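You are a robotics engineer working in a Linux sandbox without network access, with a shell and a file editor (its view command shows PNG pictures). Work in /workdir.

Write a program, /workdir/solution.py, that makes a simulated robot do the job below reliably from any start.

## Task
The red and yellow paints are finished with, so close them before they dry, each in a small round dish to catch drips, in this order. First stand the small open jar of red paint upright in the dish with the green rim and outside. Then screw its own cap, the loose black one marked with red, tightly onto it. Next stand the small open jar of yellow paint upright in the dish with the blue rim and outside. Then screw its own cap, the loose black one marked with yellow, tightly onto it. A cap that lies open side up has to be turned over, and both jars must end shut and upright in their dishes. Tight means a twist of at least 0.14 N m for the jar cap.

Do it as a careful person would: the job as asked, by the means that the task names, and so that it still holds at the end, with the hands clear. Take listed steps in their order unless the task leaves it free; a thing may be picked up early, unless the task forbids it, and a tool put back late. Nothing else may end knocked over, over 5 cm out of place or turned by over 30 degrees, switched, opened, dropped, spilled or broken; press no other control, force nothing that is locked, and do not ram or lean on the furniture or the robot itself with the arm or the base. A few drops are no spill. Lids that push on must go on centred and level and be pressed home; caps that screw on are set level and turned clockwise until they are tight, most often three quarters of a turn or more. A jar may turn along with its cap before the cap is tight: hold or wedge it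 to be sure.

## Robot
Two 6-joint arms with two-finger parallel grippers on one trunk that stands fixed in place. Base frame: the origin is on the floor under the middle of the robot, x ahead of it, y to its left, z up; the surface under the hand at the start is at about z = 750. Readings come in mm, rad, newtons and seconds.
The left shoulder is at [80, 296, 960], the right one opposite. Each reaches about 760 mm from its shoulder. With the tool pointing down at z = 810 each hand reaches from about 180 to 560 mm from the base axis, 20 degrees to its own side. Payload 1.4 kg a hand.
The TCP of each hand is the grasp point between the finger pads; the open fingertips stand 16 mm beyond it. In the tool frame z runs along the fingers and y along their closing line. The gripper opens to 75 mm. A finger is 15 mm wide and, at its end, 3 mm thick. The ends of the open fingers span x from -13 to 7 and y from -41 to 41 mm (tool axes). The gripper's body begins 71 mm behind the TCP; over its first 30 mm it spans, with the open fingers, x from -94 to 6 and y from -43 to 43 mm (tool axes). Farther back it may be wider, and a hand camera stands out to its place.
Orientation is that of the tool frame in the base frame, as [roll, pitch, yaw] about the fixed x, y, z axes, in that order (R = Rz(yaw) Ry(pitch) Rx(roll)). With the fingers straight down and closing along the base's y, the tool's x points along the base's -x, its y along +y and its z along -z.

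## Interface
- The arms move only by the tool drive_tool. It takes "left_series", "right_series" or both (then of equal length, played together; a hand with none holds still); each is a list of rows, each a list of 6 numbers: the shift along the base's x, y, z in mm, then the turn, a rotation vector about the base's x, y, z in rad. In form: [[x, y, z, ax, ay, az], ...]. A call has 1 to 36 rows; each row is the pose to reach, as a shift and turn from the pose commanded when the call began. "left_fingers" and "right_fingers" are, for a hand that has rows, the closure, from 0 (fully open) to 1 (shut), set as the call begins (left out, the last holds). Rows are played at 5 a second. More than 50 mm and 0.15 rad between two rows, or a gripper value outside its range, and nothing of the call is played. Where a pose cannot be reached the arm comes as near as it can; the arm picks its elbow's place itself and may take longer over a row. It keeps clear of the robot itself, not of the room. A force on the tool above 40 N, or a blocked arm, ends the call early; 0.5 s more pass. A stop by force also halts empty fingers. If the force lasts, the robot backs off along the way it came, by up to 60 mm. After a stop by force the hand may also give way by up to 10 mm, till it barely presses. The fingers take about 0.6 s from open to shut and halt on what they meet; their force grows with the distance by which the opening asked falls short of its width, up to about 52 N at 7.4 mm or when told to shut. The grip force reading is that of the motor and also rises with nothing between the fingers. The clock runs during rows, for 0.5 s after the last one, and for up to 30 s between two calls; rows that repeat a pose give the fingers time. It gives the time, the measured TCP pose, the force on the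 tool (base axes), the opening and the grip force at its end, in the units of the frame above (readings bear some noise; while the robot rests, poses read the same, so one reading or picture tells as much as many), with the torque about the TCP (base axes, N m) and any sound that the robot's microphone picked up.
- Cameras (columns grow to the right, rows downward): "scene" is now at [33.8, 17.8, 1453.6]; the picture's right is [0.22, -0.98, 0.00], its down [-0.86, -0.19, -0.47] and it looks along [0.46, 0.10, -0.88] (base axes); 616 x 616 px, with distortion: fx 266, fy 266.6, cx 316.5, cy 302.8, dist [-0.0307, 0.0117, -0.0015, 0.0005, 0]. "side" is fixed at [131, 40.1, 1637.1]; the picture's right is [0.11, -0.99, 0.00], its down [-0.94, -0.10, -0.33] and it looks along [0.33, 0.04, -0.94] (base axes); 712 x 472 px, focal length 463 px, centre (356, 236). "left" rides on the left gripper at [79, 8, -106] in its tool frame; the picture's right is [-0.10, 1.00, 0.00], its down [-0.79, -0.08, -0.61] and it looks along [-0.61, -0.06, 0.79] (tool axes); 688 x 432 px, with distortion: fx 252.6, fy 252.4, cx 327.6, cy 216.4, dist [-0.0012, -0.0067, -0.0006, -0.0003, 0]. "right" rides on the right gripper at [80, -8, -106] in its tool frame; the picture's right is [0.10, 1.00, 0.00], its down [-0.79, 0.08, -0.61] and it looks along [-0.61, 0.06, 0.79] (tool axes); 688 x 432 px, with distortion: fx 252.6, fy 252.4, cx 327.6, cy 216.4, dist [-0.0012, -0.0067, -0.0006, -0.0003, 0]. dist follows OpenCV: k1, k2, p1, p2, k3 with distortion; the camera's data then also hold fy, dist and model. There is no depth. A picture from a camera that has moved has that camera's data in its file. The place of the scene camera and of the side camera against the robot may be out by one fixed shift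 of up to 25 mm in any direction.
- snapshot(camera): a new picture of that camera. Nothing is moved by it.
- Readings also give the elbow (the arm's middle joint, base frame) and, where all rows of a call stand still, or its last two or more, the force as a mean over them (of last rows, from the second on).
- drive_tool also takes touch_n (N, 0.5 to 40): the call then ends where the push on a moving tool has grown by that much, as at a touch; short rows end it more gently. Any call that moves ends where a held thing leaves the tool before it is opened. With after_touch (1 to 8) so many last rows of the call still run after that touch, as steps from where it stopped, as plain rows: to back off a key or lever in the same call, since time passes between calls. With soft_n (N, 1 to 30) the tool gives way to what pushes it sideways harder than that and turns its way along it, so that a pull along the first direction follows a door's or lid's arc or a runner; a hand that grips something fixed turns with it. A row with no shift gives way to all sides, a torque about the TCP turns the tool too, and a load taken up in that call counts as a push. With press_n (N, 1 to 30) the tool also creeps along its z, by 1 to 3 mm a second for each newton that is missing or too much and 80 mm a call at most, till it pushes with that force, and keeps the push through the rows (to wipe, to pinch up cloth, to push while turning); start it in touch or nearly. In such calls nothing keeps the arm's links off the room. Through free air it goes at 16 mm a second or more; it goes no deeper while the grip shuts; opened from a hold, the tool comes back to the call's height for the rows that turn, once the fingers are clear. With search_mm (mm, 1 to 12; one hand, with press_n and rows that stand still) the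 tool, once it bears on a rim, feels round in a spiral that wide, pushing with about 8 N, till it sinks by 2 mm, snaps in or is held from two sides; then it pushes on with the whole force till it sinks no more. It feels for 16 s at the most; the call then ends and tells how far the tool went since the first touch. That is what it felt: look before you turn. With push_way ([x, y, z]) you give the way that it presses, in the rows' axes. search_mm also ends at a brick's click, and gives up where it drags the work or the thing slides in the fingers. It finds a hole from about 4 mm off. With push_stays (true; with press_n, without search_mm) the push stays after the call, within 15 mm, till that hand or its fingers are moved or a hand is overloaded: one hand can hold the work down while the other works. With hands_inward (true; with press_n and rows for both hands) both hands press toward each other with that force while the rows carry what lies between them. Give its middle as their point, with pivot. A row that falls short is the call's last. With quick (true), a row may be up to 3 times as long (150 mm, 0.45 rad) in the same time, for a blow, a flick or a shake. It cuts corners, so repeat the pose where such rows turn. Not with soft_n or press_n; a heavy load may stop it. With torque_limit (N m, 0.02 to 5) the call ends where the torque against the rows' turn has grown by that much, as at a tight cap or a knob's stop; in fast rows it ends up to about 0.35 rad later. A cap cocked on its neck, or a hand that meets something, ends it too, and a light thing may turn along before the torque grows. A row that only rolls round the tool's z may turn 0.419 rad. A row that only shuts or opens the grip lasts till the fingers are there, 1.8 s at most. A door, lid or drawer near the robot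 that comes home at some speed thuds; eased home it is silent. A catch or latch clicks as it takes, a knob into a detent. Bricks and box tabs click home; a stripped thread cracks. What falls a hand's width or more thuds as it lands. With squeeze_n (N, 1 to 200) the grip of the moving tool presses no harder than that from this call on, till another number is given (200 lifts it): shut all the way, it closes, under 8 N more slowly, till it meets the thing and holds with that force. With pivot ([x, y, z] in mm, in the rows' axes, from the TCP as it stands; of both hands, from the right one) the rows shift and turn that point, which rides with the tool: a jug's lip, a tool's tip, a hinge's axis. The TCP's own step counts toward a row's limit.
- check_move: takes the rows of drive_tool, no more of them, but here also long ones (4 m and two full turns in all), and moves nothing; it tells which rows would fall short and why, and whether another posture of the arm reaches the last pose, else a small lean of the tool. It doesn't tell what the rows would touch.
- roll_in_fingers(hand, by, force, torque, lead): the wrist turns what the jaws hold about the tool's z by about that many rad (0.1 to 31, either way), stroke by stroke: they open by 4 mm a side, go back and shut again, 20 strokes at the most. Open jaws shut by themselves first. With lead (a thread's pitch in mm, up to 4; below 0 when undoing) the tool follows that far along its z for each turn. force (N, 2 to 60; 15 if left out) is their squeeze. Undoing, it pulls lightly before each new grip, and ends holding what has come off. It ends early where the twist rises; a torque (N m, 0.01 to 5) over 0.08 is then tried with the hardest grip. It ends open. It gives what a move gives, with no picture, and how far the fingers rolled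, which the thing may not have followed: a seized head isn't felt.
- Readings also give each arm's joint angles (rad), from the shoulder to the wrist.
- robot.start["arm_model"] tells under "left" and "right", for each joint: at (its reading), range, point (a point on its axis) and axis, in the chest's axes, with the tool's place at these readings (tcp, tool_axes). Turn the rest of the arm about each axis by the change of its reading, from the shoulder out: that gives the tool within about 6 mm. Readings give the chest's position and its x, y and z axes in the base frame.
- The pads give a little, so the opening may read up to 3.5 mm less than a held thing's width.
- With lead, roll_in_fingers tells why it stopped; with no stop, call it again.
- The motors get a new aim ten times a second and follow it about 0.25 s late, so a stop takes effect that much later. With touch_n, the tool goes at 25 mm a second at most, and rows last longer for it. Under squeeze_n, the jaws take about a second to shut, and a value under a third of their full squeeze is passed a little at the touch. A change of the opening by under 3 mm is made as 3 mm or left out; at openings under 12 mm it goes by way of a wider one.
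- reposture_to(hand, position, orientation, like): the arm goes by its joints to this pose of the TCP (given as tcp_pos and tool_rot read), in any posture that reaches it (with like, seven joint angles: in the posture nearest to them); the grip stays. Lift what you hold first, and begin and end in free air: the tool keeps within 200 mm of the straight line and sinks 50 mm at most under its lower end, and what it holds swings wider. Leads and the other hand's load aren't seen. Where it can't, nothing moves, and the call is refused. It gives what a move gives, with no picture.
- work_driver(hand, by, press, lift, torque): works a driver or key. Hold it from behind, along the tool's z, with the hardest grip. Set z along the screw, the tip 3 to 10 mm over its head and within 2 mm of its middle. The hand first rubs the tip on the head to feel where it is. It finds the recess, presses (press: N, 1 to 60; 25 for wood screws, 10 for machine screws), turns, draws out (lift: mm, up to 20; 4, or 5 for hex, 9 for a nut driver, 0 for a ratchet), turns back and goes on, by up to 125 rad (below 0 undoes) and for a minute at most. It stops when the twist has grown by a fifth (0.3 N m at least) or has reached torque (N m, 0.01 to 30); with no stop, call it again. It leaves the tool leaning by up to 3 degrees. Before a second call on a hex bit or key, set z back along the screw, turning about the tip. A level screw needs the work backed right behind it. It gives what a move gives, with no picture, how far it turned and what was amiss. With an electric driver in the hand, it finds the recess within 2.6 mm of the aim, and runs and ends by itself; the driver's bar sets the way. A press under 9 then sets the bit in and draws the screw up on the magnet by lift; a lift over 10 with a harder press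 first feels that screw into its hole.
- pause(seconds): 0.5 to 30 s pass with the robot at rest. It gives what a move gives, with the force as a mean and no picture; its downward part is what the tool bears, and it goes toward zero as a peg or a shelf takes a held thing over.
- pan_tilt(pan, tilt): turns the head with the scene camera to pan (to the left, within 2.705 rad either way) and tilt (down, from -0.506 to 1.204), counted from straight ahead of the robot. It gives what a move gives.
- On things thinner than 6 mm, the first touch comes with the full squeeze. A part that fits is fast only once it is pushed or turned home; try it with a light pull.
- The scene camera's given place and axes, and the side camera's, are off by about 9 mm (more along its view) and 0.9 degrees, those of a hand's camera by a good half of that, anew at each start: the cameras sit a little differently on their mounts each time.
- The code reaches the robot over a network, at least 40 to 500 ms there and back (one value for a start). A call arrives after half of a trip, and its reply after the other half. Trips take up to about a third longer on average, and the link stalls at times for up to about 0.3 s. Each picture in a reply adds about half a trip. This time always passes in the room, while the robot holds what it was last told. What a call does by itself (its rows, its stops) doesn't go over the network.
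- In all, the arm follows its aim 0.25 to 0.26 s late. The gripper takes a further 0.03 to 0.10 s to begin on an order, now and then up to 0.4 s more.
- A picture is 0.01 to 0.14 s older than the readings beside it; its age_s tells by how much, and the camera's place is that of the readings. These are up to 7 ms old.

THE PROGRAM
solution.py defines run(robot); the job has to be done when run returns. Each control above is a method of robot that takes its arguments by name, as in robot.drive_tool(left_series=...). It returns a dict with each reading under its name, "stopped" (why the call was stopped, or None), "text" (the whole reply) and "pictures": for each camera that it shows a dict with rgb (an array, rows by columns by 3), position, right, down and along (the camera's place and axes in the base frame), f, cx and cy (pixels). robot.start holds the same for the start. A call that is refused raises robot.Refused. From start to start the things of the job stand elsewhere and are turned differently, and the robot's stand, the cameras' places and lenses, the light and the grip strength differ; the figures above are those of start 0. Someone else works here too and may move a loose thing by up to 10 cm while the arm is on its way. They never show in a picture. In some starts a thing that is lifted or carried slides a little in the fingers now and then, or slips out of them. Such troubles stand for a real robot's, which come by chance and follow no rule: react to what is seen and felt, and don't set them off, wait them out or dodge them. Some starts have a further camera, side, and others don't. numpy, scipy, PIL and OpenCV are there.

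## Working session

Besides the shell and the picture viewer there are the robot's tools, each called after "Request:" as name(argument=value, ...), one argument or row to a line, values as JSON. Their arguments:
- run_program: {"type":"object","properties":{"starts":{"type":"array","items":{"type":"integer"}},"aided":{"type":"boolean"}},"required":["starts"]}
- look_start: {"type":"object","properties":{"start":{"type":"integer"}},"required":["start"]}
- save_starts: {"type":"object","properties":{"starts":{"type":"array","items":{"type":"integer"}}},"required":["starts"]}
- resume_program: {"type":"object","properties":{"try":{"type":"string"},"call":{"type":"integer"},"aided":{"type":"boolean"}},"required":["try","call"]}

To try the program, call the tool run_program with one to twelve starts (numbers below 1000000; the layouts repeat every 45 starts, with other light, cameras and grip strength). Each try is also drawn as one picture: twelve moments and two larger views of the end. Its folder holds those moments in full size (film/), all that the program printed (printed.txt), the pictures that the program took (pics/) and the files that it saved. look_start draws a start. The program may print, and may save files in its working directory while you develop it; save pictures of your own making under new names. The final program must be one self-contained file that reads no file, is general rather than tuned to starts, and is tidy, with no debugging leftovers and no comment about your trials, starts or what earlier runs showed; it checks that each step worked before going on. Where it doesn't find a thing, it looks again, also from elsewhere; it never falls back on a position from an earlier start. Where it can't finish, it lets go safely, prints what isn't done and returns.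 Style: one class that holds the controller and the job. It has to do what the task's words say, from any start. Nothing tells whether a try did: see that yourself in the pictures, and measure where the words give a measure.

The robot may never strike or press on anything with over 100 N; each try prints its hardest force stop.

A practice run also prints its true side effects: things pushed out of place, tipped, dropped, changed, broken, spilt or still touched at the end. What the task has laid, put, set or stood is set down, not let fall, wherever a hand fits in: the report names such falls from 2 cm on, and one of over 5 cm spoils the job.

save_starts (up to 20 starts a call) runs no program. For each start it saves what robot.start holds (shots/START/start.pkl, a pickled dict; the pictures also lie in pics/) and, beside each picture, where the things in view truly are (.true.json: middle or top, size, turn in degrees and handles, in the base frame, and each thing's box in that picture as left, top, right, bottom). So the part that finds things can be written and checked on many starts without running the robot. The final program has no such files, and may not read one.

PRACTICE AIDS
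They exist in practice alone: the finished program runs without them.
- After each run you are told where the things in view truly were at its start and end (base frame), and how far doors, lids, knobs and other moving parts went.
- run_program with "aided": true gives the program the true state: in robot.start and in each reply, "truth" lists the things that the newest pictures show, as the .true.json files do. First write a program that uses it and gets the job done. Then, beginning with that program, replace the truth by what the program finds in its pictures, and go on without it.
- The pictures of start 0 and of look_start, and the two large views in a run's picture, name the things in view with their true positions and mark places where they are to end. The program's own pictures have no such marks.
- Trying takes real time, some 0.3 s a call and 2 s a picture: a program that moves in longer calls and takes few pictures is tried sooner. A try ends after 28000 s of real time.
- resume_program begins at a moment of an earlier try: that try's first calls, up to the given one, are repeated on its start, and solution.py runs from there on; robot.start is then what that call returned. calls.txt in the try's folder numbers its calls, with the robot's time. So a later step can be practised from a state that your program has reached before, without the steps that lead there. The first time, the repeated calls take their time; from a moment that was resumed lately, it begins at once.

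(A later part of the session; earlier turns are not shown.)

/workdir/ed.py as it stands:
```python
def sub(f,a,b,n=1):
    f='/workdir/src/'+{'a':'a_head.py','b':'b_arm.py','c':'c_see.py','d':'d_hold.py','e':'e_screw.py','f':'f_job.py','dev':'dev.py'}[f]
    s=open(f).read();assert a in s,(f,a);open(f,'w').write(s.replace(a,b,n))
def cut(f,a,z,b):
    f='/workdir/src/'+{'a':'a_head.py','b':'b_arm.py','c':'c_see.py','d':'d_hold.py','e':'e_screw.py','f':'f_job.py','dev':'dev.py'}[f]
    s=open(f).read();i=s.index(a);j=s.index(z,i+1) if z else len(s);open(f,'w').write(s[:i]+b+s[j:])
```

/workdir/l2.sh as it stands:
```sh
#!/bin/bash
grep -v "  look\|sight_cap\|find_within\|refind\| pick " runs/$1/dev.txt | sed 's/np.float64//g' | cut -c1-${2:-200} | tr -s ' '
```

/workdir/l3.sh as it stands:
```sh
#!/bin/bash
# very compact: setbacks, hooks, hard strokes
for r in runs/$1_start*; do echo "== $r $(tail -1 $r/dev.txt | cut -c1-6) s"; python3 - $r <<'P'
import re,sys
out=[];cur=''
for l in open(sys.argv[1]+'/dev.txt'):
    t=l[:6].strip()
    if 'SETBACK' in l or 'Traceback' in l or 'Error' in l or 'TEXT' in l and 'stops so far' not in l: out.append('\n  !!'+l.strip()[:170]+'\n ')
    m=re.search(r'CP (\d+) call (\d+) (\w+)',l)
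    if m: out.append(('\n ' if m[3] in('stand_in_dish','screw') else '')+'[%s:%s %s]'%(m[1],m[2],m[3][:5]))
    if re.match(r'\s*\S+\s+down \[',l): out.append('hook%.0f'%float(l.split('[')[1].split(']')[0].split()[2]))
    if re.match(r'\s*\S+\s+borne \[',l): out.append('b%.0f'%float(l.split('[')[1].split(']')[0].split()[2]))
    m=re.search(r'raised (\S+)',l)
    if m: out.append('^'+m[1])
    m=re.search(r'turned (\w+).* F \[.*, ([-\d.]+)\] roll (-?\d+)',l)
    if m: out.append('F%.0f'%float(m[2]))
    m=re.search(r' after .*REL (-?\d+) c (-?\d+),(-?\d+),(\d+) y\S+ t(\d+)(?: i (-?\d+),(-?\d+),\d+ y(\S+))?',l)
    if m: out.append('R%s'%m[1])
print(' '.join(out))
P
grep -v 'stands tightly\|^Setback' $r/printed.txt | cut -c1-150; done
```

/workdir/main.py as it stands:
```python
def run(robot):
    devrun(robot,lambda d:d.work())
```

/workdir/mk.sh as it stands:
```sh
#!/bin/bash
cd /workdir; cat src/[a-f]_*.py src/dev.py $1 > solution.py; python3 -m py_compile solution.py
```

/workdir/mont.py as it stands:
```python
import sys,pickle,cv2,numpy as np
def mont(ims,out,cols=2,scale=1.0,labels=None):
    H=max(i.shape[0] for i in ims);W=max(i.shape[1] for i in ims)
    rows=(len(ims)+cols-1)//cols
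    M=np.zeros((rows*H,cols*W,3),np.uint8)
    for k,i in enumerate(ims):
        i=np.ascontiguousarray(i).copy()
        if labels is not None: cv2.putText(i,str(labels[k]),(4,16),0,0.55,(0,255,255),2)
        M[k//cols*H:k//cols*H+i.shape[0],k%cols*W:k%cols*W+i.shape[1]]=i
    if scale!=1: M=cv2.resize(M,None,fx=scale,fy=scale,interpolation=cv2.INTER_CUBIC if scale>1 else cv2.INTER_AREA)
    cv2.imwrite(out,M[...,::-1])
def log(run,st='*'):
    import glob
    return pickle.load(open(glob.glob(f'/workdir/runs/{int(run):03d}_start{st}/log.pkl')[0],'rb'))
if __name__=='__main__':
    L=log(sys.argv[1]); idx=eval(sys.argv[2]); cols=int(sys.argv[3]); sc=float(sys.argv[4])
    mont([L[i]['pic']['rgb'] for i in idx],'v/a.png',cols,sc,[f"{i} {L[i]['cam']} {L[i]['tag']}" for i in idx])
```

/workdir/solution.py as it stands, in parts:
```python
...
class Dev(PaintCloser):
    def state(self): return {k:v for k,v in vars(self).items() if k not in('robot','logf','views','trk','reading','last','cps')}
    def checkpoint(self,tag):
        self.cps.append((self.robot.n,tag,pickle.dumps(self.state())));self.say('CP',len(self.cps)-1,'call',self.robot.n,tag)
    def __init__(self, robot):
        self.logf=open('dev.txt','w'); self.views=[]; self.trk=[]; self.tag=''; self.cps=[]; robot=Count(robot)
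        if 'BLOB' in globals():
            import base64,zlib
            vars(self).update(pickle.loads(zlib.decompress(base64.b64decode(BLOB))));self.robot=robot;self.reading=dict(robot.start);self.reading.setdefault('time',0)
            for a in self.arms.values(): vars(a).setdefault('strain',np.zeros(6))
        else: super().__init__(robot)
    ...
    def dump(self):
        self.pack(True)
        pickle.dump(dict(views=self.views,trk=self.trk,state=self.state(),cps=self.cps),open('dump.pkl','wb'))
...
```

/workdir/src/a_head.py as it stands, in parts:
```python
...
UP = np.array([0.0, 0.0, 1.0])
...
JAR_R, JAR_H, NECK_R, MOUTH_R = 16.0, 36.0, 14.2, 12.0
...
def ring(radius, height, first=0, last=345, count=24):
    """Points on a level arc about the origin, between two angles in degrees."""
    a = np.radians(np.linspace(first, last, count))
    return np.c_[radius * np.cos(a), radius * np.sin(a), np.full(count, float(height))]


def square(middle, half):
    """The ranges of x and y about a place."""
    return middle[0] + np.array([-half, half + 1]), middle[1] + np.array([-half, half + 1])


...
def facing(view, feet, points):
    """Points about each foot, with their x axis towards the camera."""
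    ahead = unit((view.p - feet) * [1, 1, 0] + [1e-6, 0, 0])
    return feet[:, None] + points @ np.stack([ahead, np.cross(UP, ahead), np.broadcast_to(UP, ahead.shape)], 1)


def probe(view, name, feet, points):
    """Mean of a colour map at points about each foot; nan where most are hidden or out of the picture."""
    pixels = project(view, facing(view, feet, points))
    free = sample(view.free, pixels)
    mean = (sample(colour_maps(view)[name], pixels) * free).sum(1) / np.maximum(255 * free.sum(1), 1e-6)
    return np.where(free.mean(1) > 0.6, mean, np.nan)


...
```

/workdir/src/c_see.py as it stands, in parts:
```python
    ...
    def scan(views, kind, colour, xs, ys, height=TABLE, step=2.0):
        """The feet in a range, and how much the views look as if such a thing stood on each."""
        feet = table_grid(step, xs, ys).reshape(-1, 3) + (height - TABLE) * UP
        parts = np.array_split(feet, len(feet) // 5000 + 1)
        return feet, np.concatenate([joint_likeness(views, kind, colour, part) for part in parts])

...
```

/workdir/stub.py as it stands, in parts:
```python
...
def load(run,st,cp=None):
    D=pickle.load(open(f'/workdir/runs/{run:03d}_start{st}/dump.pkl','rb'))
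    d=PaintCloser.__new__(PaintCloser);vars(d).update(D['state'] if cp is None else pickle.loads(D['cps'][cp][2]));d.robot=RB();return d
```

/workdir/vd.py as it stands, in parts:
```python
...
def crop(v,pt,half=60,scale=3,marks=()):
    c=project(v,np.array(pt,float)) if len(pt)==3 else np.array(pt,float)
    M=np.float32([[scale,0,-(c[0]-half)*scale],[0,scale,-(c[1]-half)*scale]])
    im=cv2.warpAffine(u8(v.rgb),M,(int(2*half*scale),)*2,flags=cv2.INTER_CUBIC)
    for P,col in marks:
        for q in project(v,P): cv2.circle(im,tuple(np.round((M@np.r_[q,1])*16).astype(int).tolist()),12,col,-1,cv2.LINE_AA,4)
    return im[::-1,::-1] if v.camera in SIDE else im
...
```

View /workdir/v/a.png

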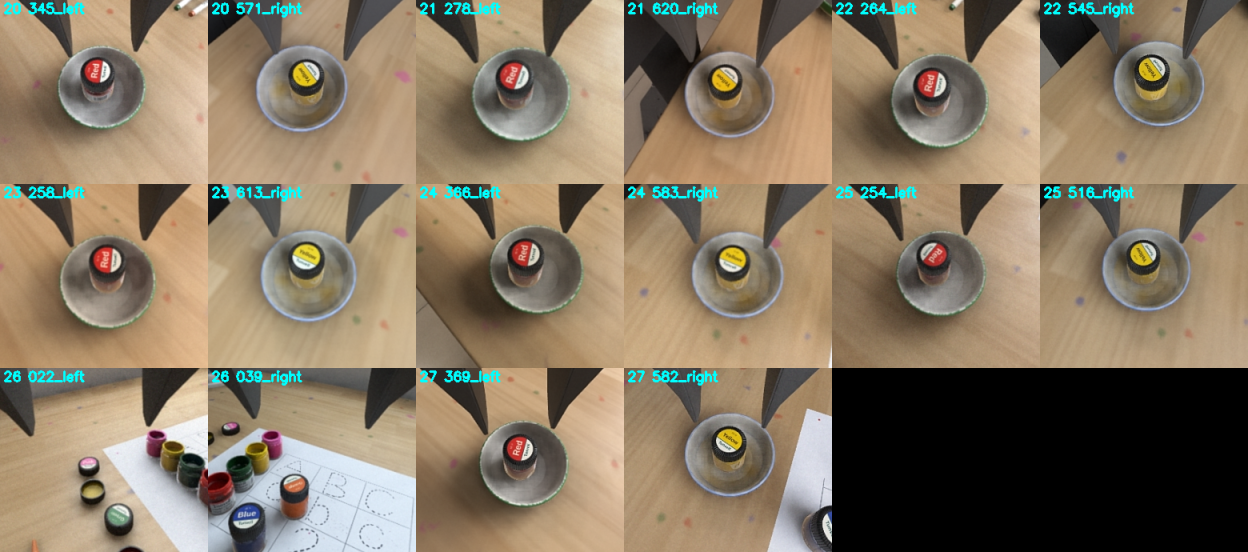

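View /workdir/runs/057_start25/film.png

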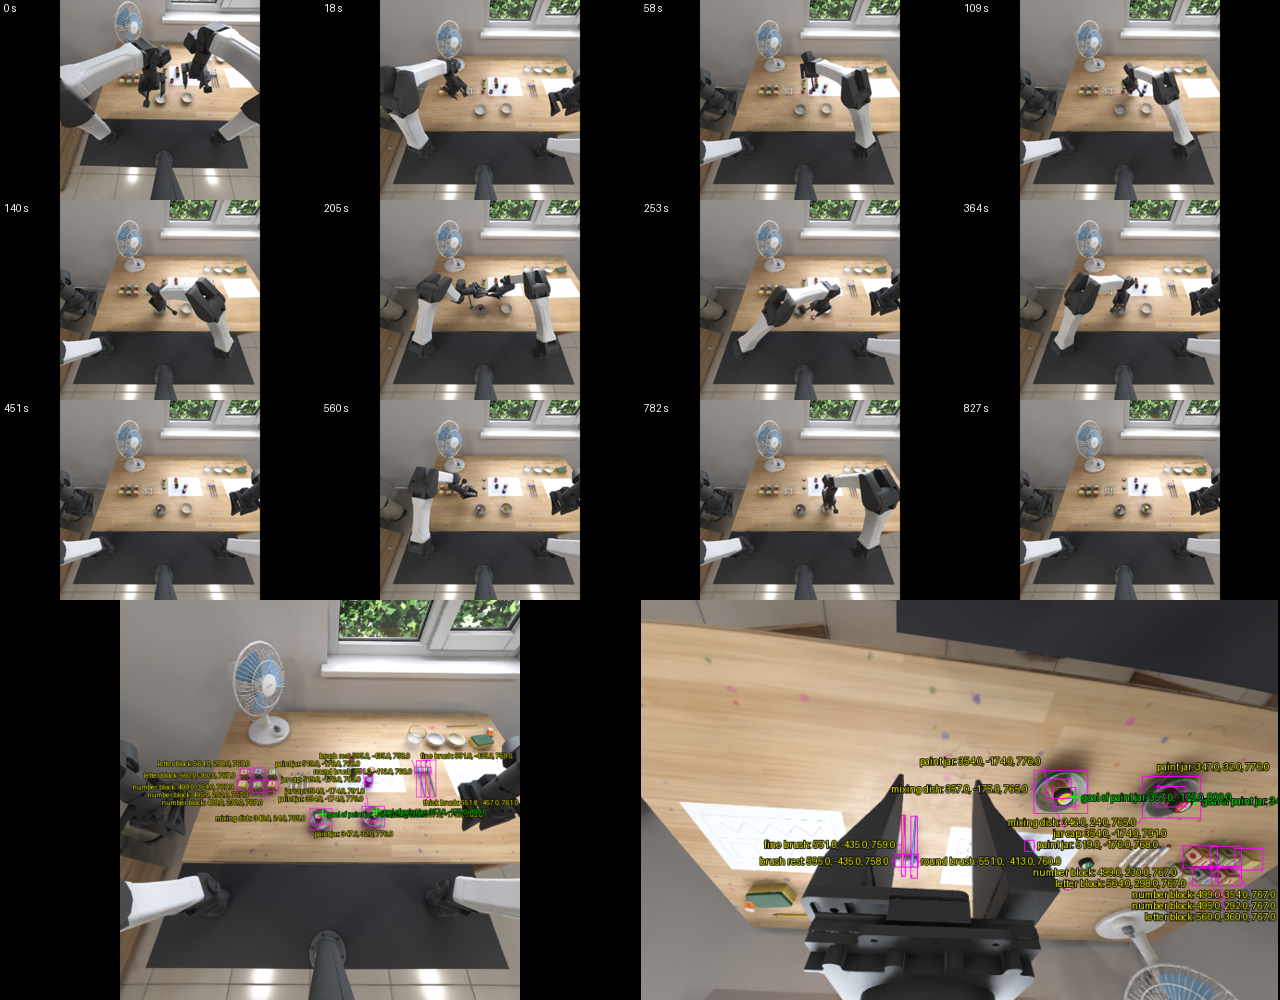

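Request:
run_program(
  starts=[26,45,46,47,49,50,51,52],
  aided=true,
)

```text
start 26: the program crashed; ended at 0 s after 0 calls; force stops 0; side effects: none; picture: runs/059_start26/film.png
truly, at the start (base frame, mm): 
truly, at the end (base frame, mm): 
 ~~~~~~~~~~~~~~~^^
  File "solution.py", line 1526, in g
    if n in('stand_in_dish','ready_cap','put_on','screw','hand_over','free_hands'): self.checkpoint(n)
                                                                                    ~~~~~~~~~~~~~~~^^^
  File "solution.py", line 1452, in checkpoint
    self.cps.append((self.robot.n,tag,pickle.dumps(self.state())));self.say('CP',len(self.cps)-1,'call',self.robot.n,tag)
                                      ~~~~~~~~~~~~^^^^^^^^^^^^^^
_pickle.PicklingError: Can't pickle <class '<run_path>.Setback'>: import of module '<run_path>' failed

Traceback (most recent call last):
  File "solution.py", line 1537, in run
    devrun(robot,lambda d:d.work())
    ~~~~~~^^^^^^^^^^^^^^^^^^^^^^^^^
  File "solution.py", line 1523, in devrun
    finally: d.dump()
             ~~~~~~^^
  File "solution.py", line 1518, in dump
    pickle.dump(dict(views=self.views,trk=self.trk,state=self.state(),cps=self.cps),open('dump.pkl','wb'))
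    ~~~~~~~~~~~^^^^^^^^^^^^^^^^^^^^^^^^^^^^^^^^^^^^^^^^^^^^^^^^^^^^^^^^^^^^^^^^^^^^^^^^^^^^^^^^^^^^^^^^^^^
_pickle.PicklingError: Can't pickle <class '<run_path>.Setback'>: import of module '<run_path>' failed

start 45: the program crashed; ended at 0 s after 0 calls; force stops 0; side effects: none; picture: runs/059_start45/film.png
truly, at the start (base frame, mm): 
truly, at the end (base frame, mm): 
 ~~~~~~~~~~~~~~~^^
  File "solution.py", line 1526, in g
    if n in('stand_in_dish','ready_cap','put_on','screw','hand_over','free_hands'): self.checkpoint(n)
                                                                                    ~~~~~~~~~~~~~~~^^^
  File "solution.py", line 1452, in checkpoint
    self.cps.append((self.robot.n,tag,pickle.dumps(self.state())));self.say('CP',len(self.cps)-1,'call',self.robot.n,tag)
                                      ~~~~~~~~~~~~^^^^^^^^^^^^^^
_pickle.PicklingError: Can't pickle <class '<run_path>.Setback'>: import of module '<run_path>' failed

Traceback (most recent call last):
  File "solution.py", line 1537, in run
    devrun(robot,lambda d:d.work())
    ~~~~~~^^^^^^^^^^^^^^^^^^^^^^^^^
  File "solution.py", line 1523, in devrun
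    finally: d.dump()
             ~~~~~~^^
  File "solution.py", line 1518, in dump
    pickle.dump(dict(views=self.views,trk=self.trk,state=self.state(),cps=self.cps),open('dump.pkl','wb'))
    ~~~~~~~~~~~^^^^^^^^^^^^^^^^^^^^^^^^^^^^^^^^^^^^^^^^^^^^^^^^^^^^^^^^^^^^^^^^^^^^^^^^^^^^^^^^^^^^^^^^^^^
_pickle.PicklingError: Can't pickle <class '<run_path>.Setback'>: import of module '<run_path>' failed

start 46: the program crashed; ended at 0 s after 0 calls; force stops 0; side effects: none; picture: runs/059_start46/film.png
truly, at the start (base frame, mm): 
truly, at the end (base frame, mm): 
 ~~~~~~~~~~~~~~~^^
  File "solution.py", line 1526, in g
    if n in('stand_in_dish','ready_cap','put_on','screw','hand_over','free_hands'): self.checkpoint(n)
                                                                                    ~~~~~~~~~~~~~~~^^^
  File "solution.py", line 1452, in checkpoint
    self.cps.append((self.robot.n,tag,pickle.dumps(self.state())));self.say('CP',len(self.cps)-1,'call',self.robot.n,tag)
                                      ~~~~~~~~~~~~^^^^^^^^^^^^^^
_pickle.PicklingError: Can't pickle <class '<run_path>.Setback'>: import of module '<run_path>' failed

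Traceback (most recent call last):
  File "solution.py", line 1537, in run
    devrun(robot,lambda d:d.work())
    ~~~~~~^^^^^^^^^^^^^^^^^^^^^^^^^
  File "solution.py", line 1523, in devrun
    finally: d.dump()
             ~~~~~~^^
  File "solution.py", line 1518, in dump
    pickle.dump(dict(views=self.views,trk=self.trk,state=self.state(),cps=self.cps),open('dump.pkl','wb'))
    ~~~~~~~~~~~^^^^^^^^^^^^^^^^^^^^^^^^^^^^^^^^^^^^^^^^^^^^^^^^^^^^^^^^^^^^^^^^^^^^^^^^^^^^^^^^^^^^^^^^^^^
_pickle.PicklingError: Can't pickle <class '<run_path>.Setback'>: import of module '<run_path>' failed

start 47: the program crashed; ended at 0 s after 0 calls; force stops 0; side effects: none; picture: runs/059_start47/film.png
truly, at the start (base frame, mm): 
truly, at the end (base frame, mm): 
 ~~~~~~~~~~~~~~~^^
  File "solution.py", line 1526, in g
    if n in('stand_in_dish','ready_cap','put_on','screw','hand_over','free_hands'): self.checkpoint(n)
                                                                                    ~~~~~~~~~~~~~~~^^^
  File "solution.py", line 1452, in checkpoint
    self.cps.append((self.robot.n,tag,pickle.dumps(self.state())));self.say('CP',len(self.cps)-1,'call',self.robot.n,tag)
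                                      ~~~~~~~~~~~~^^^^^^^^^^^^^^
_pickle.PicklingError: Can't pickle <class '<run_path>.Setback'>: import of module '<run_path>' failed

Traceback (most recent call last):
  File "solution.py", line 1537, in run
    devrun(robot,lambda d:d.work())
    ~~~~~~^^^^^^^^^^^^^^^^^^^^^^^^^
  File "solution.py", line 1523, in devrun
    finally: d.dump()
             ~~~~~~^^
  File "solution.py", line 1518, in dump
    pickle.dump(dict(views=self.views,trk=self.trk,state=self.state(),cps=self.cps),open('dump.pkl','wb'))
    ~~~~~~~~~~~^^^^^^^^^^^^^^^^^^^^^^^^^^^^^^^^^^^^^^^^^^^^^^^^^^^^^^^^^^^^^^^^^^^^^^^^^^^^^^^^^^^^^^^^^^^
_pickle.PicklingError: Can't pickle <class '<run_path>.Setback'>: import of module '<run_path>' failed

start 49: the program crashed; ended at 0 s after 0 calls; force stops 0; side effects: none; picture: runs/059_start49/film.png
truly, at the start (base frame, mm): 
truly, at the end (base frame, mm): 
 ~~~~~~~~~~~~~~~^^
  File "solution.py", line 1526, in g
    if n in('stand_in_dish','ready_cap','put_on','screw','hand_over','free_hands'): self.checkpoint(n)
                                                                                    ~~~~~~~~~~~~~~~^^^
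  File "solution.py", line 1452, in checkpoint
    self.cps.append((self.robot.n,tag,pickle.dumps(self.state())));self.say('CP',len(self.cps)-1,'call',self.robot.n,tag)
                                      ~~~~~~~~~~~~^^^^^^^^^^^^^^
_pickle.PicklingError: Can't pickle <class '<run_path>.Setback'>: import of module '<run_path>' failed

Traceback (most recent call last):
  File "solution.py", line 1537, in run
    devrun(robot,lambda d:d.work())
    ~~~~~~^^^^^^^^^^^^^^^^^^^^^^^^^
  File "solution.py", line 1523, in devrun
    finally: d.dump()
             ~~~~~~^^
  File "solution.py", line 1518, in dump
    pickle.dump(dict(views=self.views,trk=self.trk,state=self.state(),cps=self.cps),open('dump.pkl','wb'))
    ~~~~~~~~~~~^^^^^^^^^^^^^^^^^^^^^^^^^^^^^^^^^^^^^^^^^^^^^^^^^^^^^^^^^^^^^^^^^^^^^^^^^^^^^^^^^^^^^^^^^^^
_pickle.PicklingError: Can't pickle <class '<run_path>.Setback'>: import of module '<run_path>' failed

start 50: the program crashed; ended at 0 s after 0 calls; force stops 0; side effects: none; picture: runs/059_start50/film.png
truly, at the start (base frame, mm): 
truly, at the end (base frame, mm): 
 ~~~~~~~~~~~~~~~^^
  File "solution.py", line 1526, in g
    if n in('stand_in_dish','ready_cap','put_on','screw','hand_over','free_hands'): self.checkpoint(n)
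                                                                                    ~~~~~~~~~~~~~~~^^^
  File "solution.py", line 1452, in checkpoint
    self.cps.append((self.robot.n,tag,pickle.dumps(self.state())));self.say('CP',len(self.cps)-1,'call',self.robot.n,tag)
                                      ~~~~~~~~~~~~^^^^^^^^^^^^^^
_pickle.PicklingError: Can't pickle <class '<run_path>.Setback'>: import of module '<run_path>' failed

Traceback (most recent call last):
  File "solution.py", line 1537, in run
    devrun(robot,lambda d:d.work())
    ~~~~~~^^^^^^^^^^^^^^^^^^^^^^^^^
  File "solution.py", line 1523, in devrun
    finally: d.dump()
             ~~~~~~^^
  File "solution.py", line 1518, in dump
    pickle.dump(dict(views=self.views,trk=self.trk,state=self.state(),cps=self.cps),open('dump.pkl','wb'))
    ~~~~~~~~~~~^^^^^^^^^^^^^^^^^^^^^^^^^^^^^^^^^^^^^^^^^^^^^^^^^^^^^^^^^^^^^^^^^^^^^^^^^^^^^^^^^^^^^^^^^^^
_pickle.PicklingError: Can't pickle <class '<run_path>.Setback'>: import of module '<run_path>' failed

start 51: the program crashed; ended at 0 s after 0 calls; force stops 0; side effects: none; picture: runs/059_start51/film.png
truly, at the start (base frame, mm): 
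truly, at the end (base frame, mm): 
 ~~~~~~~~~~~~~~~^^
  File "solution.py", line 1526, in g
    if n in('stand_in_dish','ready_cap','put_on','screw','hand_over','free_hands'): self.checkpoint(n)
                                                                                    ~~~~~~~~~~~~~~~^^^
  File "solution.py", line 1452, in checkpoint
    self.cps.append((self.robot.n,tag,pickle.dumps(self.state())));self.say('CP',len(self.cps)-1,'call',self.robot.n,tag)
                                      ~~~~~~~~~~~~^^^^^^^^^^^^^^
_pickle.PicklingError: Can't pickle <class '<run_path>.Setback'>: import of module '<run_path>' failed

Traceback (most recent call last):
  File "solution.py", line 1537, in run
    devrun(robot,lambda d:d.work())
    ~~~~~~^^^^^^^^^^^^^^^^^^^^^^^^^
  File "solution.py", line 1523, in devrun
    finally: d.dump()
             ~~~~~~^^
  File "solution.py", line 1518, in dump
    pickle.dump(dict(views=self.views,trk=self.trk,state=self.state(),cps=self.cps),open('dump.pkl','wb'))
    ~~~~~~~~~~~^^^^^^^^^^^^^^^^^^^^^^^^^^^^^^^^^^^^^^^^^^^^^^^^^^^^^^^^^^^^^^^^^^^^^^^^^^^^^^^^^^^^^^^^^^^
_pickle.PicklingError: Can't pickle <class '<run_path>.Setback'>: import of module '<run_path>' failed

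start 52: the program crashed; ended at 0 s after 0 calls; force stops 0; side effects: none; picture: runs/059_start52/film.png
truly, at the start (base frame, mm): 
truly, at the end (base frame, mm): 
 ~~~~~~~~~~~~~~~^^
  File "solution.py", line 1526, in g
    if n in('stand_in_dish','ready_cap','put_on','screw','hand_over','free_hands'): self.checkpoint(n)
                                                                                    ~~~~~~~~~~~~~~~^^^
  File "solution.py", line 1452, in checkpoint
    self.cps.append((self.robot.n,tag,pickle.dumps(self.state())));self.say('CP',len(self.cps)-1,'call',self.robot.n,tag)
                                      ~~~~~~~~~~~~^^^^^^^^^^^^^^
_pickle.PicklingError: Can't pickle <class '<run_path>.Setback'>: import of module '<run_path>' failed

Traceback (most recent call last):
  File "solution.py", line 1537, in run
    devrun(robot,lambda d:d.work())
    ~~~~~~^^^^^^^^^^^^^^^^^^^^^^^^^
  File "solution.py", line 1523, in devrun
    finally: d.dump()
             ~~~~~~^^
  File "solution.py", line 1518, in dump
    pickle.dump(dict(views=self.views,trk=self.trk,state=self.state(),cps=self.cps),open('dump.pkl','wb'))
    ~~~~~~~~~~~^^^^^^^^^^^^^^^^^^^^^^^^^^^^^^^^^^^^^^^^^^^^^^^^^^^^^^^^^^^^^^^^^^^^^^^^^^^^^^^^^^^^^^^^^^^
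_pickle.PicklingError: Can't pickle <class '<run_path>.Setback'>: import of module '<run_path>' failed
```

```bash
cd /workdir && cat > x.py <<'E'
from ed import *
sub('dev',"'last','cps')","'last','cps','mishaps')")
sub('dev',"self.reading.setdefault('time',0)","self.reading.setdefault('time',0);self.mishaps=(Setback,robot.Refused)")
E
./py x.py; ./mk.sh main.py; cd /tmp && python3 - <<'E'
import runpy,pickle
g=runpy.run_path('/workdir/solution.py')
class R:
    start=pickle.load(open('/workdir/shots/26/start.pkl','rb'));Refused=KeyError
d=g['Dev'](R());d.checkpoint('x');d.dump();print('ok')
E
```

```text
ok
```

Request:
run_program(
  starts=[26,45,46,47,49,50,51,52],
  aided=true,
)

```text
start 26: the program ran to its end; ended at 868 s after 541 calls; force stops 0; side effects: none; picture: runs/060_start26/film.png
truly, at the start (base frame, mm): 
truly, at the end (base frame, mm): paint jar middle [392.0, 82.0, 776.0], turned 88.0 degrees; mixing dish middle [395.0, 77.0, 765.0], turned -95.0 degrees; paint jar middle [250.0, -61.0, 776.0], turned 88.0 degrees; mixing dish middle [251.0, -67.0, 765.0], turned -138.0 degrees; number block middle [495.0, 392.0, 767.0], turned -78.0 degrees; number block middle [499.0, 454.0, 767.0], turned -95.0 degrees; number block middle [499.0, 330.0, 767.0], turned -93.0 degrees; jar cap middle [250.0, -61.0, 791.0], turned 57.0 degrees; jar cap middle [392.0, 82.0, 791.0], turned 39.0 degrees; letter block middle [564.0, 398.0, 767.0], turned -99.0 degrees; letter block middle [560.0, 460.0, 767.0], turned -83.0 degrees; letter block middle [560.0, 336.0, 767.0], turned -86.0 degrees; crayon middle [530.0, 255.0, 754.0], turned 3.0 degrees; fine brush middle [551.0, -335.0, 759.0], turned 0.0 degrees; thick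 brush middle [551.0, -357.0, 761.0], turned 0.0 degrees; round brush middle [551.0, -313.0, 760.0], turned 0.0 degrees
The red paint stands tightly shut in the green dish.
The yellow paint stands tightly shut in the blue dish.

start 45: the program ran to its end; ended at 924 s after 569 calls; force stops 0; side effects: none; picture: runs/060_start45/film.png
truly, at the start (base frame, mm): 
truly, at the end (base frame, mm): paint jar middle [320.0, 182.0, 776.0], turned -84.0 degrees; mixing dish middle [322.0, 179.0, 765.0], turned 89.0 degrees; paint jar middle [332.0, -51.0, 776.0], turned 21.0 degrees; mixing dish middle [336.0, -50.0, 765.0], turned 174.0 degrees; jar cap middle [320.0, 182.0, 791.0], turned 55.0 degrees; number block middle [545.0, 392.0, 767.0], turned -78.0 degrees; number block middle [549.0, 454.0, 767.0], turned -95.0 degrees; jar cap middle [332.0, -51.0, 791.0], turned 178.0 degrees; number block middle [549.0, 330.0, 767.0], turned -93.0 degrees; fine brush middle [601.0, -335.0, 759.0], turned 0.0 degrees; thick brush middle [601.0, -357.0, 761.0], turned 0.0 degrees; round brush middle [601.0, -313.0, 760.0], turned 0.0 degrees
The red paint stands tightly shut in the green dish.
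Setback: the yellow jar is not where it was.
The yellow paint stands tightly shut in the blue dish.

start 46: the program ran to its end; ended at 800 s after 522 calls; force stops 0; side effects: none; picture: runs/060_start46/film.png
truly, at the start (base frame, mm): 
truly, at the end (base frame, mm): paint jar middle [402.0, 116.0, 776.0], turned 93.0 degrees; mixing dish middle [406.0, 112.0, 765.0], turned 49.0 degrees; paint jar middle [327.0, -142.0, 776.0], turned 35.0 degrees; mixing dish middle [331.0, -142.0, 765.0], turned -132.0 degrees; jar cap middle [327.0, -142.0, 791.0], turned 153.0 degrees; jar cap middle [402.0, 116.0, 791.0], turned 37.0 degrees; number block middle [549.0, 404.0, 767.0], turned -95.0 degrees; number block middle [545.0, 342.0, 767.0], turned -78.0 degrees; fine brush middle [601.0, -385.0, 759.0], turned 0.0 degrees; number block middle [549.0, 280.0, 767.0], turned -93.0 degrees; round brush middle [601.0, -363.0, 760.0], turned 0.0 degrees; thick brush middle [601.0, -407.0, 761.0], turned 0.0 degrees
The red paint stands tightly shut in the green dish.
The yellow paint stands tightly shut in the blue dish.

start 47: the program ran to its end; ended at 940 s after 572 calls; force stops 0; side effects: none; picture: runs/060_start47/film.png
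truly, at the start (base frame, mm): 
truly, at the end (base frame, mm): paint jar middle [391.0, 87.0, 776.0], turned 18.0 degrees; mixing dish middle [392.0, 81.0, 765.0], turned -171.0 degrees; paint jar middle [296.0, -135.0, 776.0], turned 57.0 degrees; mixing dish middle [297.0, -137.0, 765.0], turned 113.0 degrees; jar cap middle [296.0, -135.0, 791.0], turned 155.0 degrees; number block middle [549.0, 404.0, 767.0], turned -95.0 degrees; number block middle [545.0, 342.0, 767.0], turned -78.0 degrees; jar cap middle [391.0, 87.0, 791.0], turned -126.0 degrees; number block middle [549.0, 280.0, 767.0], turned -93.0 degrees; fine brush middle [601.0, -385.0, 759.0], turned 0.0 degrees; round brush middle [601.0, -363.0, 760.0], turned 0.0 degrees; thick brush middle [601.0, -407.0, 761.0], turned 0.0 degrees; letter block middle [610.0, 410.0, 767.0], turned -83.0 degrees
The red paint stands tightly shut in the green dish.
The yellow paint stands tightly shut in the blue dish.

start 49: the program ran to its end; ended at 810 s after 688 calls; force stops 0; side effects: none; picture: runs/060_start49/film.png
truly, at the start (base frame, mm): 
truly, at the end (base frame, mm): paint jar middle [269.0, 128.0, 776.0], turned -110.0 degrees; mixing dish middle [270.0, 124.0, 765.0], turned -149.0 degrees; paint jar middle [314.0, -195.0, 776.0], turned -8.0 degrees; mixing dish middle [318.0, -197.0, 765.0], turned 129.0 degrees; jar cap middle [314.0, -195.0, 791.0], turned 146.0 degrees; jar cap middle [269.0, 128.0, 791.0], turned 55.0 degrees; number block middle [499.0, 354.0, 767.0], turned -95.0 degrees; number block middle [495.0, 292.0, 767.0], turned -78.0 degrees; fine brush middle [551.0, -435.0, 759.0], turned 0.0 degrees; round brush middle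 [551.0, -413.0, 760.0], turned 0.0 degrees; number block middle [499.0, 230.0, 767.0], turned -93.0 degrees; thick brush middle [551.0, -457.0, 761.0], turned 0.0 degrees; letter block middle [560.0, 360.0, 767.0], turned -83.0 degrees; jar cap middle [519.0, -176.0, 783.0], turned -55.0 degrees; paint jar middle [519.0, -176.0, 768.0], turned -55.0 degrees; letter block middle [564.0, 298.0, 767.0], turned -99.0 degrees
The red paint stands tightly shut in the green dish.
The yellow paint stands tightly shut in the blue dish.

start 50: the program ran to its end; ended at 974 s after 698 calls; force stops 0; side effects: none; picture: runs/060_start50/film.png
truly, at the start (base frame, mm): 
truly, at the end (base frame, mm): paint jar middle [277.0, 120.0, 776.0], turned 101.0 degrees; mixing dish middle [276.0, 116.0, 765.0], turned 142.0 degrees; paint jar middle [292.0, -115.0, 776.0], turned 28.0 degrees; mixing dish middle [297.0, -120.0, 765.0], turned 168.0 degrees; number block middle [449.0, 404.0, 767.0], turned -95.0 degrees; number block middle [445.0, 342.0, 767.0], turned -78.0 degrees; number block middle [449.0, 280.0, 767.0], turned -93.0 degrees; jar cap middle [292.0, -115.0, 791.0], turned 152.0 degrees; jar cap middle [277.0, 120.0, 791.0], turned 19.0 degrees; fine brush middle [501.0, -385.0, 759.0], turned 0.0 degrees; round brush middle [501.0, -363.0, 760.0], turned 0.0 degrees; thick brush middle [501.0, -407.0, 761.0], turned 0.0 degrees; letter block middle [510.0, 410.0, 767.0], turned -83.0 degrees; letter block middle [514.0, 348.0, 767.0], turned -99.0 degrees; letter block middle [510.0, 286.0, 767.0], turned -86.0 degrees; brush rest middle [545.0, -385.0, 758.0], turned -90.0 degrees
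The red paint stands tightly shut in the green dish.
The yellow paint stands tightly shut in the blue dish.

start 51: the program ran to its end; ended at 957 s after 507 calls; force stops 0; side effects: none; picture: runs/060_start51/film.png
truly, at the start (base frame, mm): 
truly, at the end (base frame, mm): paint jar middle [313.0, 131.0, 776.0], turned -49.0 degrees; mixing dish middle [311.0, 128.0, 765.0], turned 87.0 degrees; paint jar middle [396.0, -66.0, 776.0], turned 8.0 degrees; mixing dish middle [396.0, -66.0, 765.0], turned -162.0 degrees; jar cap middle [313.0, 131.0, 791.0], turned 34.0 degrees; number block middle [495.0, 392.0, 767.0], turned -78.0 degrees; number block middle [499.0, 454.0, 767.0], turned -95.0 degrees; number block middle [499.0, 330.0, 767.0], turned -93.0 degrees; letter block middle [564.0, 398.0, 767.0], turned -99.0 degrees; letter block middle [560.0, 460.0, 767.0], turned -83.0 degrees; letter block middle [560.0, 336.0, 767.0], turned -86.0 degrees; crayon middle [530.0, 255.0, 754.0], turned 3.0 degrees; fine brush middle [551.0, -335.0, 759.0], turned 0.0 degrees; crayon middle [536.0, 231.0, 754.0], turned -4.0 degrees; thick brush middle [551.0, -357.0, 761.0], turned 0.0 degrees; round brush middle [551.0, -313.0, 760.0], turned 0.0 degrees
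The red paint stands tightly shut in the green dish.
The yellow paint stands tightly shut in the blue dish.

start 52: the program ran to its end; ended at 891 s after 466 calls; force stops 0; side effects: none; picture: runs/060_start52/film.png
truly, at the start (base frame, mm): 
truly, at the end (base frame, mm): paint jar middle [361.0, 140.0, 776.0], turned -151.0 degrees; mixing dish middle [362.0, 134.0, 765.0], turned -75.0 degrees; paint jar middle [375.0, -136.0, 776.0], turned -1.0 degrees; mixing dish middle [379.0, -136.0, 765.0], turned 63.0 degrees; jar cap middle [375.0, -136.0, 791.0], turned -7.0 degrees; jar cap middle [361.0, 140.0, 791.0], turned -123.0 degrees; number block middle [549.0, 404.0, 767.0], turned -95.0 degrees; number block middle [545.0, 342.0, 767.0], turned -78.0 degrees; number block middle [549.0, 280.0, 767.0], turned -93.0 degrees; fine brush middle [601.0, -385.0, 759.0], turned 0.0 degrees; round brush middle [601.0, -363.0, 760.0], turned 0.0 degrees; thick brush middle [601.0, -407.0, 761.0], turned 0.0 degrees; letter block middle [610.0, 410.0, 767.0], turned -83.0 degrees
The red paint stands tightly shut in the green dish.
The yellow paint stands tightly shut in the blue dish.
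```

```bash
cd /workdir && ./l3.sh 060 | sed 's/ R-\?[0-9]*//g' | tr -d '\n' | sed 's/== /\n/g' | tr -s ' '; echo; cat > tot.py <<'E'
import glob,re,sys
for f in sorted(glob.glob(f'runs/{int(sys.argv[1]):03d}*/dev.txt')):
    seq=None;out=[]
    for l in list(open(f))+['CP 0 call 0 end']:
        if re.search(r'CP \d+ call \d+',l):
            if seq and len(seq)>4: out.append(sum(((a-b)%360+60)%360-60 for a,b in zip(seq,seq[1:])))
            seq=[] if 'screw' in l else None
        m=re.search(r' (before|after) .*REL (-?\d+)',l)
        if m and seq is not None: seq.append(int(m[2]))
    print(f[9:-8],out,end='; ')
E
./py tot.py 60; echo; grep -B12 SETBACK runs/060_start45/dev.txt | sed 's/np.float64//g' | cut -c1-150 | tr -s ' ' | tail -9; grep "find_within.*jar.*yellow.*-> \[" runs/060_start45/dev.txt | cut -c1-140
```

```text
runs/060_start26 861.8 s[0:0 free_] [1:32 stand] b1 [2:71 ready] [3:78 hand_] b-1 [4:116 put_o] hook-7 [5:137 screw] F16 F17 F15 F31 F30 F31 ^-1.94 [6:222 stand] b-0 [7:382 ready] [8:392 hand_] b-2 [9:428 put_o] hook1 hook-5 [10:448 screw] F16 F16 F15 F31 F31 F29 ^0.50 [11:540 free_]
runs/060_start45 916.9 s[0:0 free_] [1:32 stand] b0 [2:167 ready] [3:179 hand_] b1 [4:217 put_o] hook-6 [5:235 screw] F15 F14 F15 F31 F31 F30 ^-0.54 [6:316 stand] !!473.1 SETBACK the yellow jar is not where it was [7:328 free_] [8:362 stand] b-1 [9:404 ready] [10:415 hand_] b2 [11:456 put_o] hook-7 [12:476 screw] F12 F14 F16 F31 F30 F30 ^0.38 [13:568 free_]
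runs/060_start46 794.3 s[0:0 free_] [1:32 stand] b3 [2:78 ready] [3:86 hand_] b-1 [4:123 put_o] hook-7 [5:142 screw] F17 F15 F16 F31 F30 F30 ^-1.52 [6:229 stand] b1 [7:365 ready] [8:379 hand_] b1 [9:419 put_o] hook-7 [10:437 screw] F13 F13 F15 F30 F31 F31 ^0.53 [11:521 free_]
runs/060_start47 933.8 s[0:0 free_] [1:32 stand] b-1 [2:75 ready] [3:83 hand_] b0 [4:120 put_o] hook-1 hook-7 [5:151 screw] F16 F15 F16 F30 F29 F30 ^-1.76 [6:251 stand] b-0 [7:408 ready] [8:425 hand_] b2 [9:465 put_o] hook-6 [10:485 screw] F15 F14 F16 F31 F31 F31 ^0.28 [11:571 free_]
runs/060_start49 803.8 s[0:0 free_] [1:32 stand] b1 [2:227 ready] [3:238 hand_] b3 [4:275 put_o] hook-6 [5:290 screw] F14 F14 F15 F16 F31 F31 F31 ^-1.56 [6:383 stand] b-1 [7:534 ready] [8:547 hand_] b-1 [9:587 put_o] hook-6 [10:605 screw] F12 F13 F15 F32 F30 F31 ^-0.14 [11:687 free_]
runs/060_start50 967.4 s[0:0 free_] [1:32 stand] b1 [2:245 ready] [3:254 hand_] b-1 [4:291 put_o] hook-7 [5:306 screw] F15 F15 F15 F30 F32 F32 ^-1.04 [6:391 stand] b-0 [7:550 ready] [8:557 hand_] b-1 [9:597 put_o] hook-7 [10:612 screw] F14 F12 F14 F31 F31 F30 ^0.13 [11:697 free_]
runs/060_start51 949.8 s[0:0 free_] [1:32 stand] b-1 [2:150 ready] [3:157 hand_] b0 [4:196 put_o] hook-6 [5:218 screw] F13 F14 F15 F30 F30 F31 ^-0.81 [6:307 stand] b-1 [7:348 ready] [8:361 hand_] b-0 [9:400 put_o] hook-7 [10:416 screw] F16 F16 F15 F30 F31 F30 ^0.10 [11:506 free_]
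runs/060_start52 885.2 s[0:0 free_] [1:32 stand] b1 [2:79 ready] [3:86 hand_] b-1 [4:123 put_o] hook-2 hook-8 [5:152 screw] F16 F14 F16 F30 F30 F30 ^-1.78 [6:253 stand] b-1 [7:298 ready] [8:311 hand_] b1 [9:355 put_o] hook-7 [10:371 screw] F14 F14 F16 F30 F31 F31 ^0.06 [11:465 free_]
start26 [324, 314]; start45 [324, 314]; start46 [324, 314]; start47 [324, 314]; start49 [323, 314]; start50 [324, 313]; start51 [323, 314]; start52 [324, 314]; 
 453.0 refind [('cap', 'red')] -> [328.94 177.18 785. ] cpu 0.0
 453.0 raised -0.54 0.92
 453.0 screw [('cap', 'red'), ('jar', 'red'), ('dish', 'green')] -> None cpu 2.2
 453.0 CP 6 call 316 stand_in_dish
 456.9 plan_grip [('jar', 'yellow'), (0, 15, 25, 35, 40, 45, 50), ('dish', 'blue')] -> ['right', (-0.010955450851815207), (0.8726646259971648)] cpu 5.
 470.7 look 48 right spots 7 7 d [ 0.81 -0.63 -1.08] [-0.13 0.08 0.11]
 470.7 refind [('jar', 'yellow')] -> [656.91 -30.25 750. ] cpu 0.0
 473.1 look 49 right spots 4 4 d [ 1.13 0.17 -0.05] [-0.01 0.12 -0.08]
 473.1 SETBACK the yellow jar is not where it was
  61.3 find_within ['jar', 'yellow'] -> [656.75 -29.75 750.  ] cpu 2.5
 544.4 find_within ['jar', 'yellow'] -> [656.2 -30.  750. ] cpu 2.5
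```

```bash
cd /workdir && cat > x.py <<'E'
from vd import *
c=dump(60,45);ims=[]
idx=[i for i,v in enumerate(c.V) if v.tag in('stand_in_dish','pick') and v.time>460][:4]
for i in idx:
    v=c.V[i];foot=np.array([656.9,-30.2,750]);feet,s=c.scan([v],'jar','yellow',*square(foot,12),750,1.0);f=feet[s.argmax()][None]
    P=np.vstack([ring(13, JAR_H), ring(10.5, JAR_H, 90, 270, 9), ring(14, JAR_H - 4, -60, 60, 7)])
    print(i,v.tag,s.max().round(2),f,'rim',probe(v,'yellow',f,P),'beyond',probe(v,'yellow',f,ring(18,JAR_H,90,270,13)),'black',probe(v,'black',f,ring(15,JAR_H-9,-60,60,9)))
    ims.append(crop(v,foot+30*UP,45,3,[(facing(v,foot[None],P)[0],(0,255,255)),(facing(v,foot[None],ring(15,JAR_H-9,-60,60,9))[0],(255,0,255))]))
mont(ims,'v/a.png',4,1,[str(i) for i in idx])
E
./py x.py
```

```text
48 stand_in_dish 0.85 [[654.9 -30.2 750. ]] rim [0.9] beyond [0.] black [0.05]
49 pick 0.43 [[655.9 -31.2 750. ]] rim [0.79] beyond [0.05] black [0.43]
63 stand_in_dish 0.85 [[657.9 -30.2 750. ]] rim [0.89] beyond [0.] black [0.04]
64 pick 0.49 [[654.9 -29.2 750. ]] rim [0.85] beyond [0.06] black [0.39]
```

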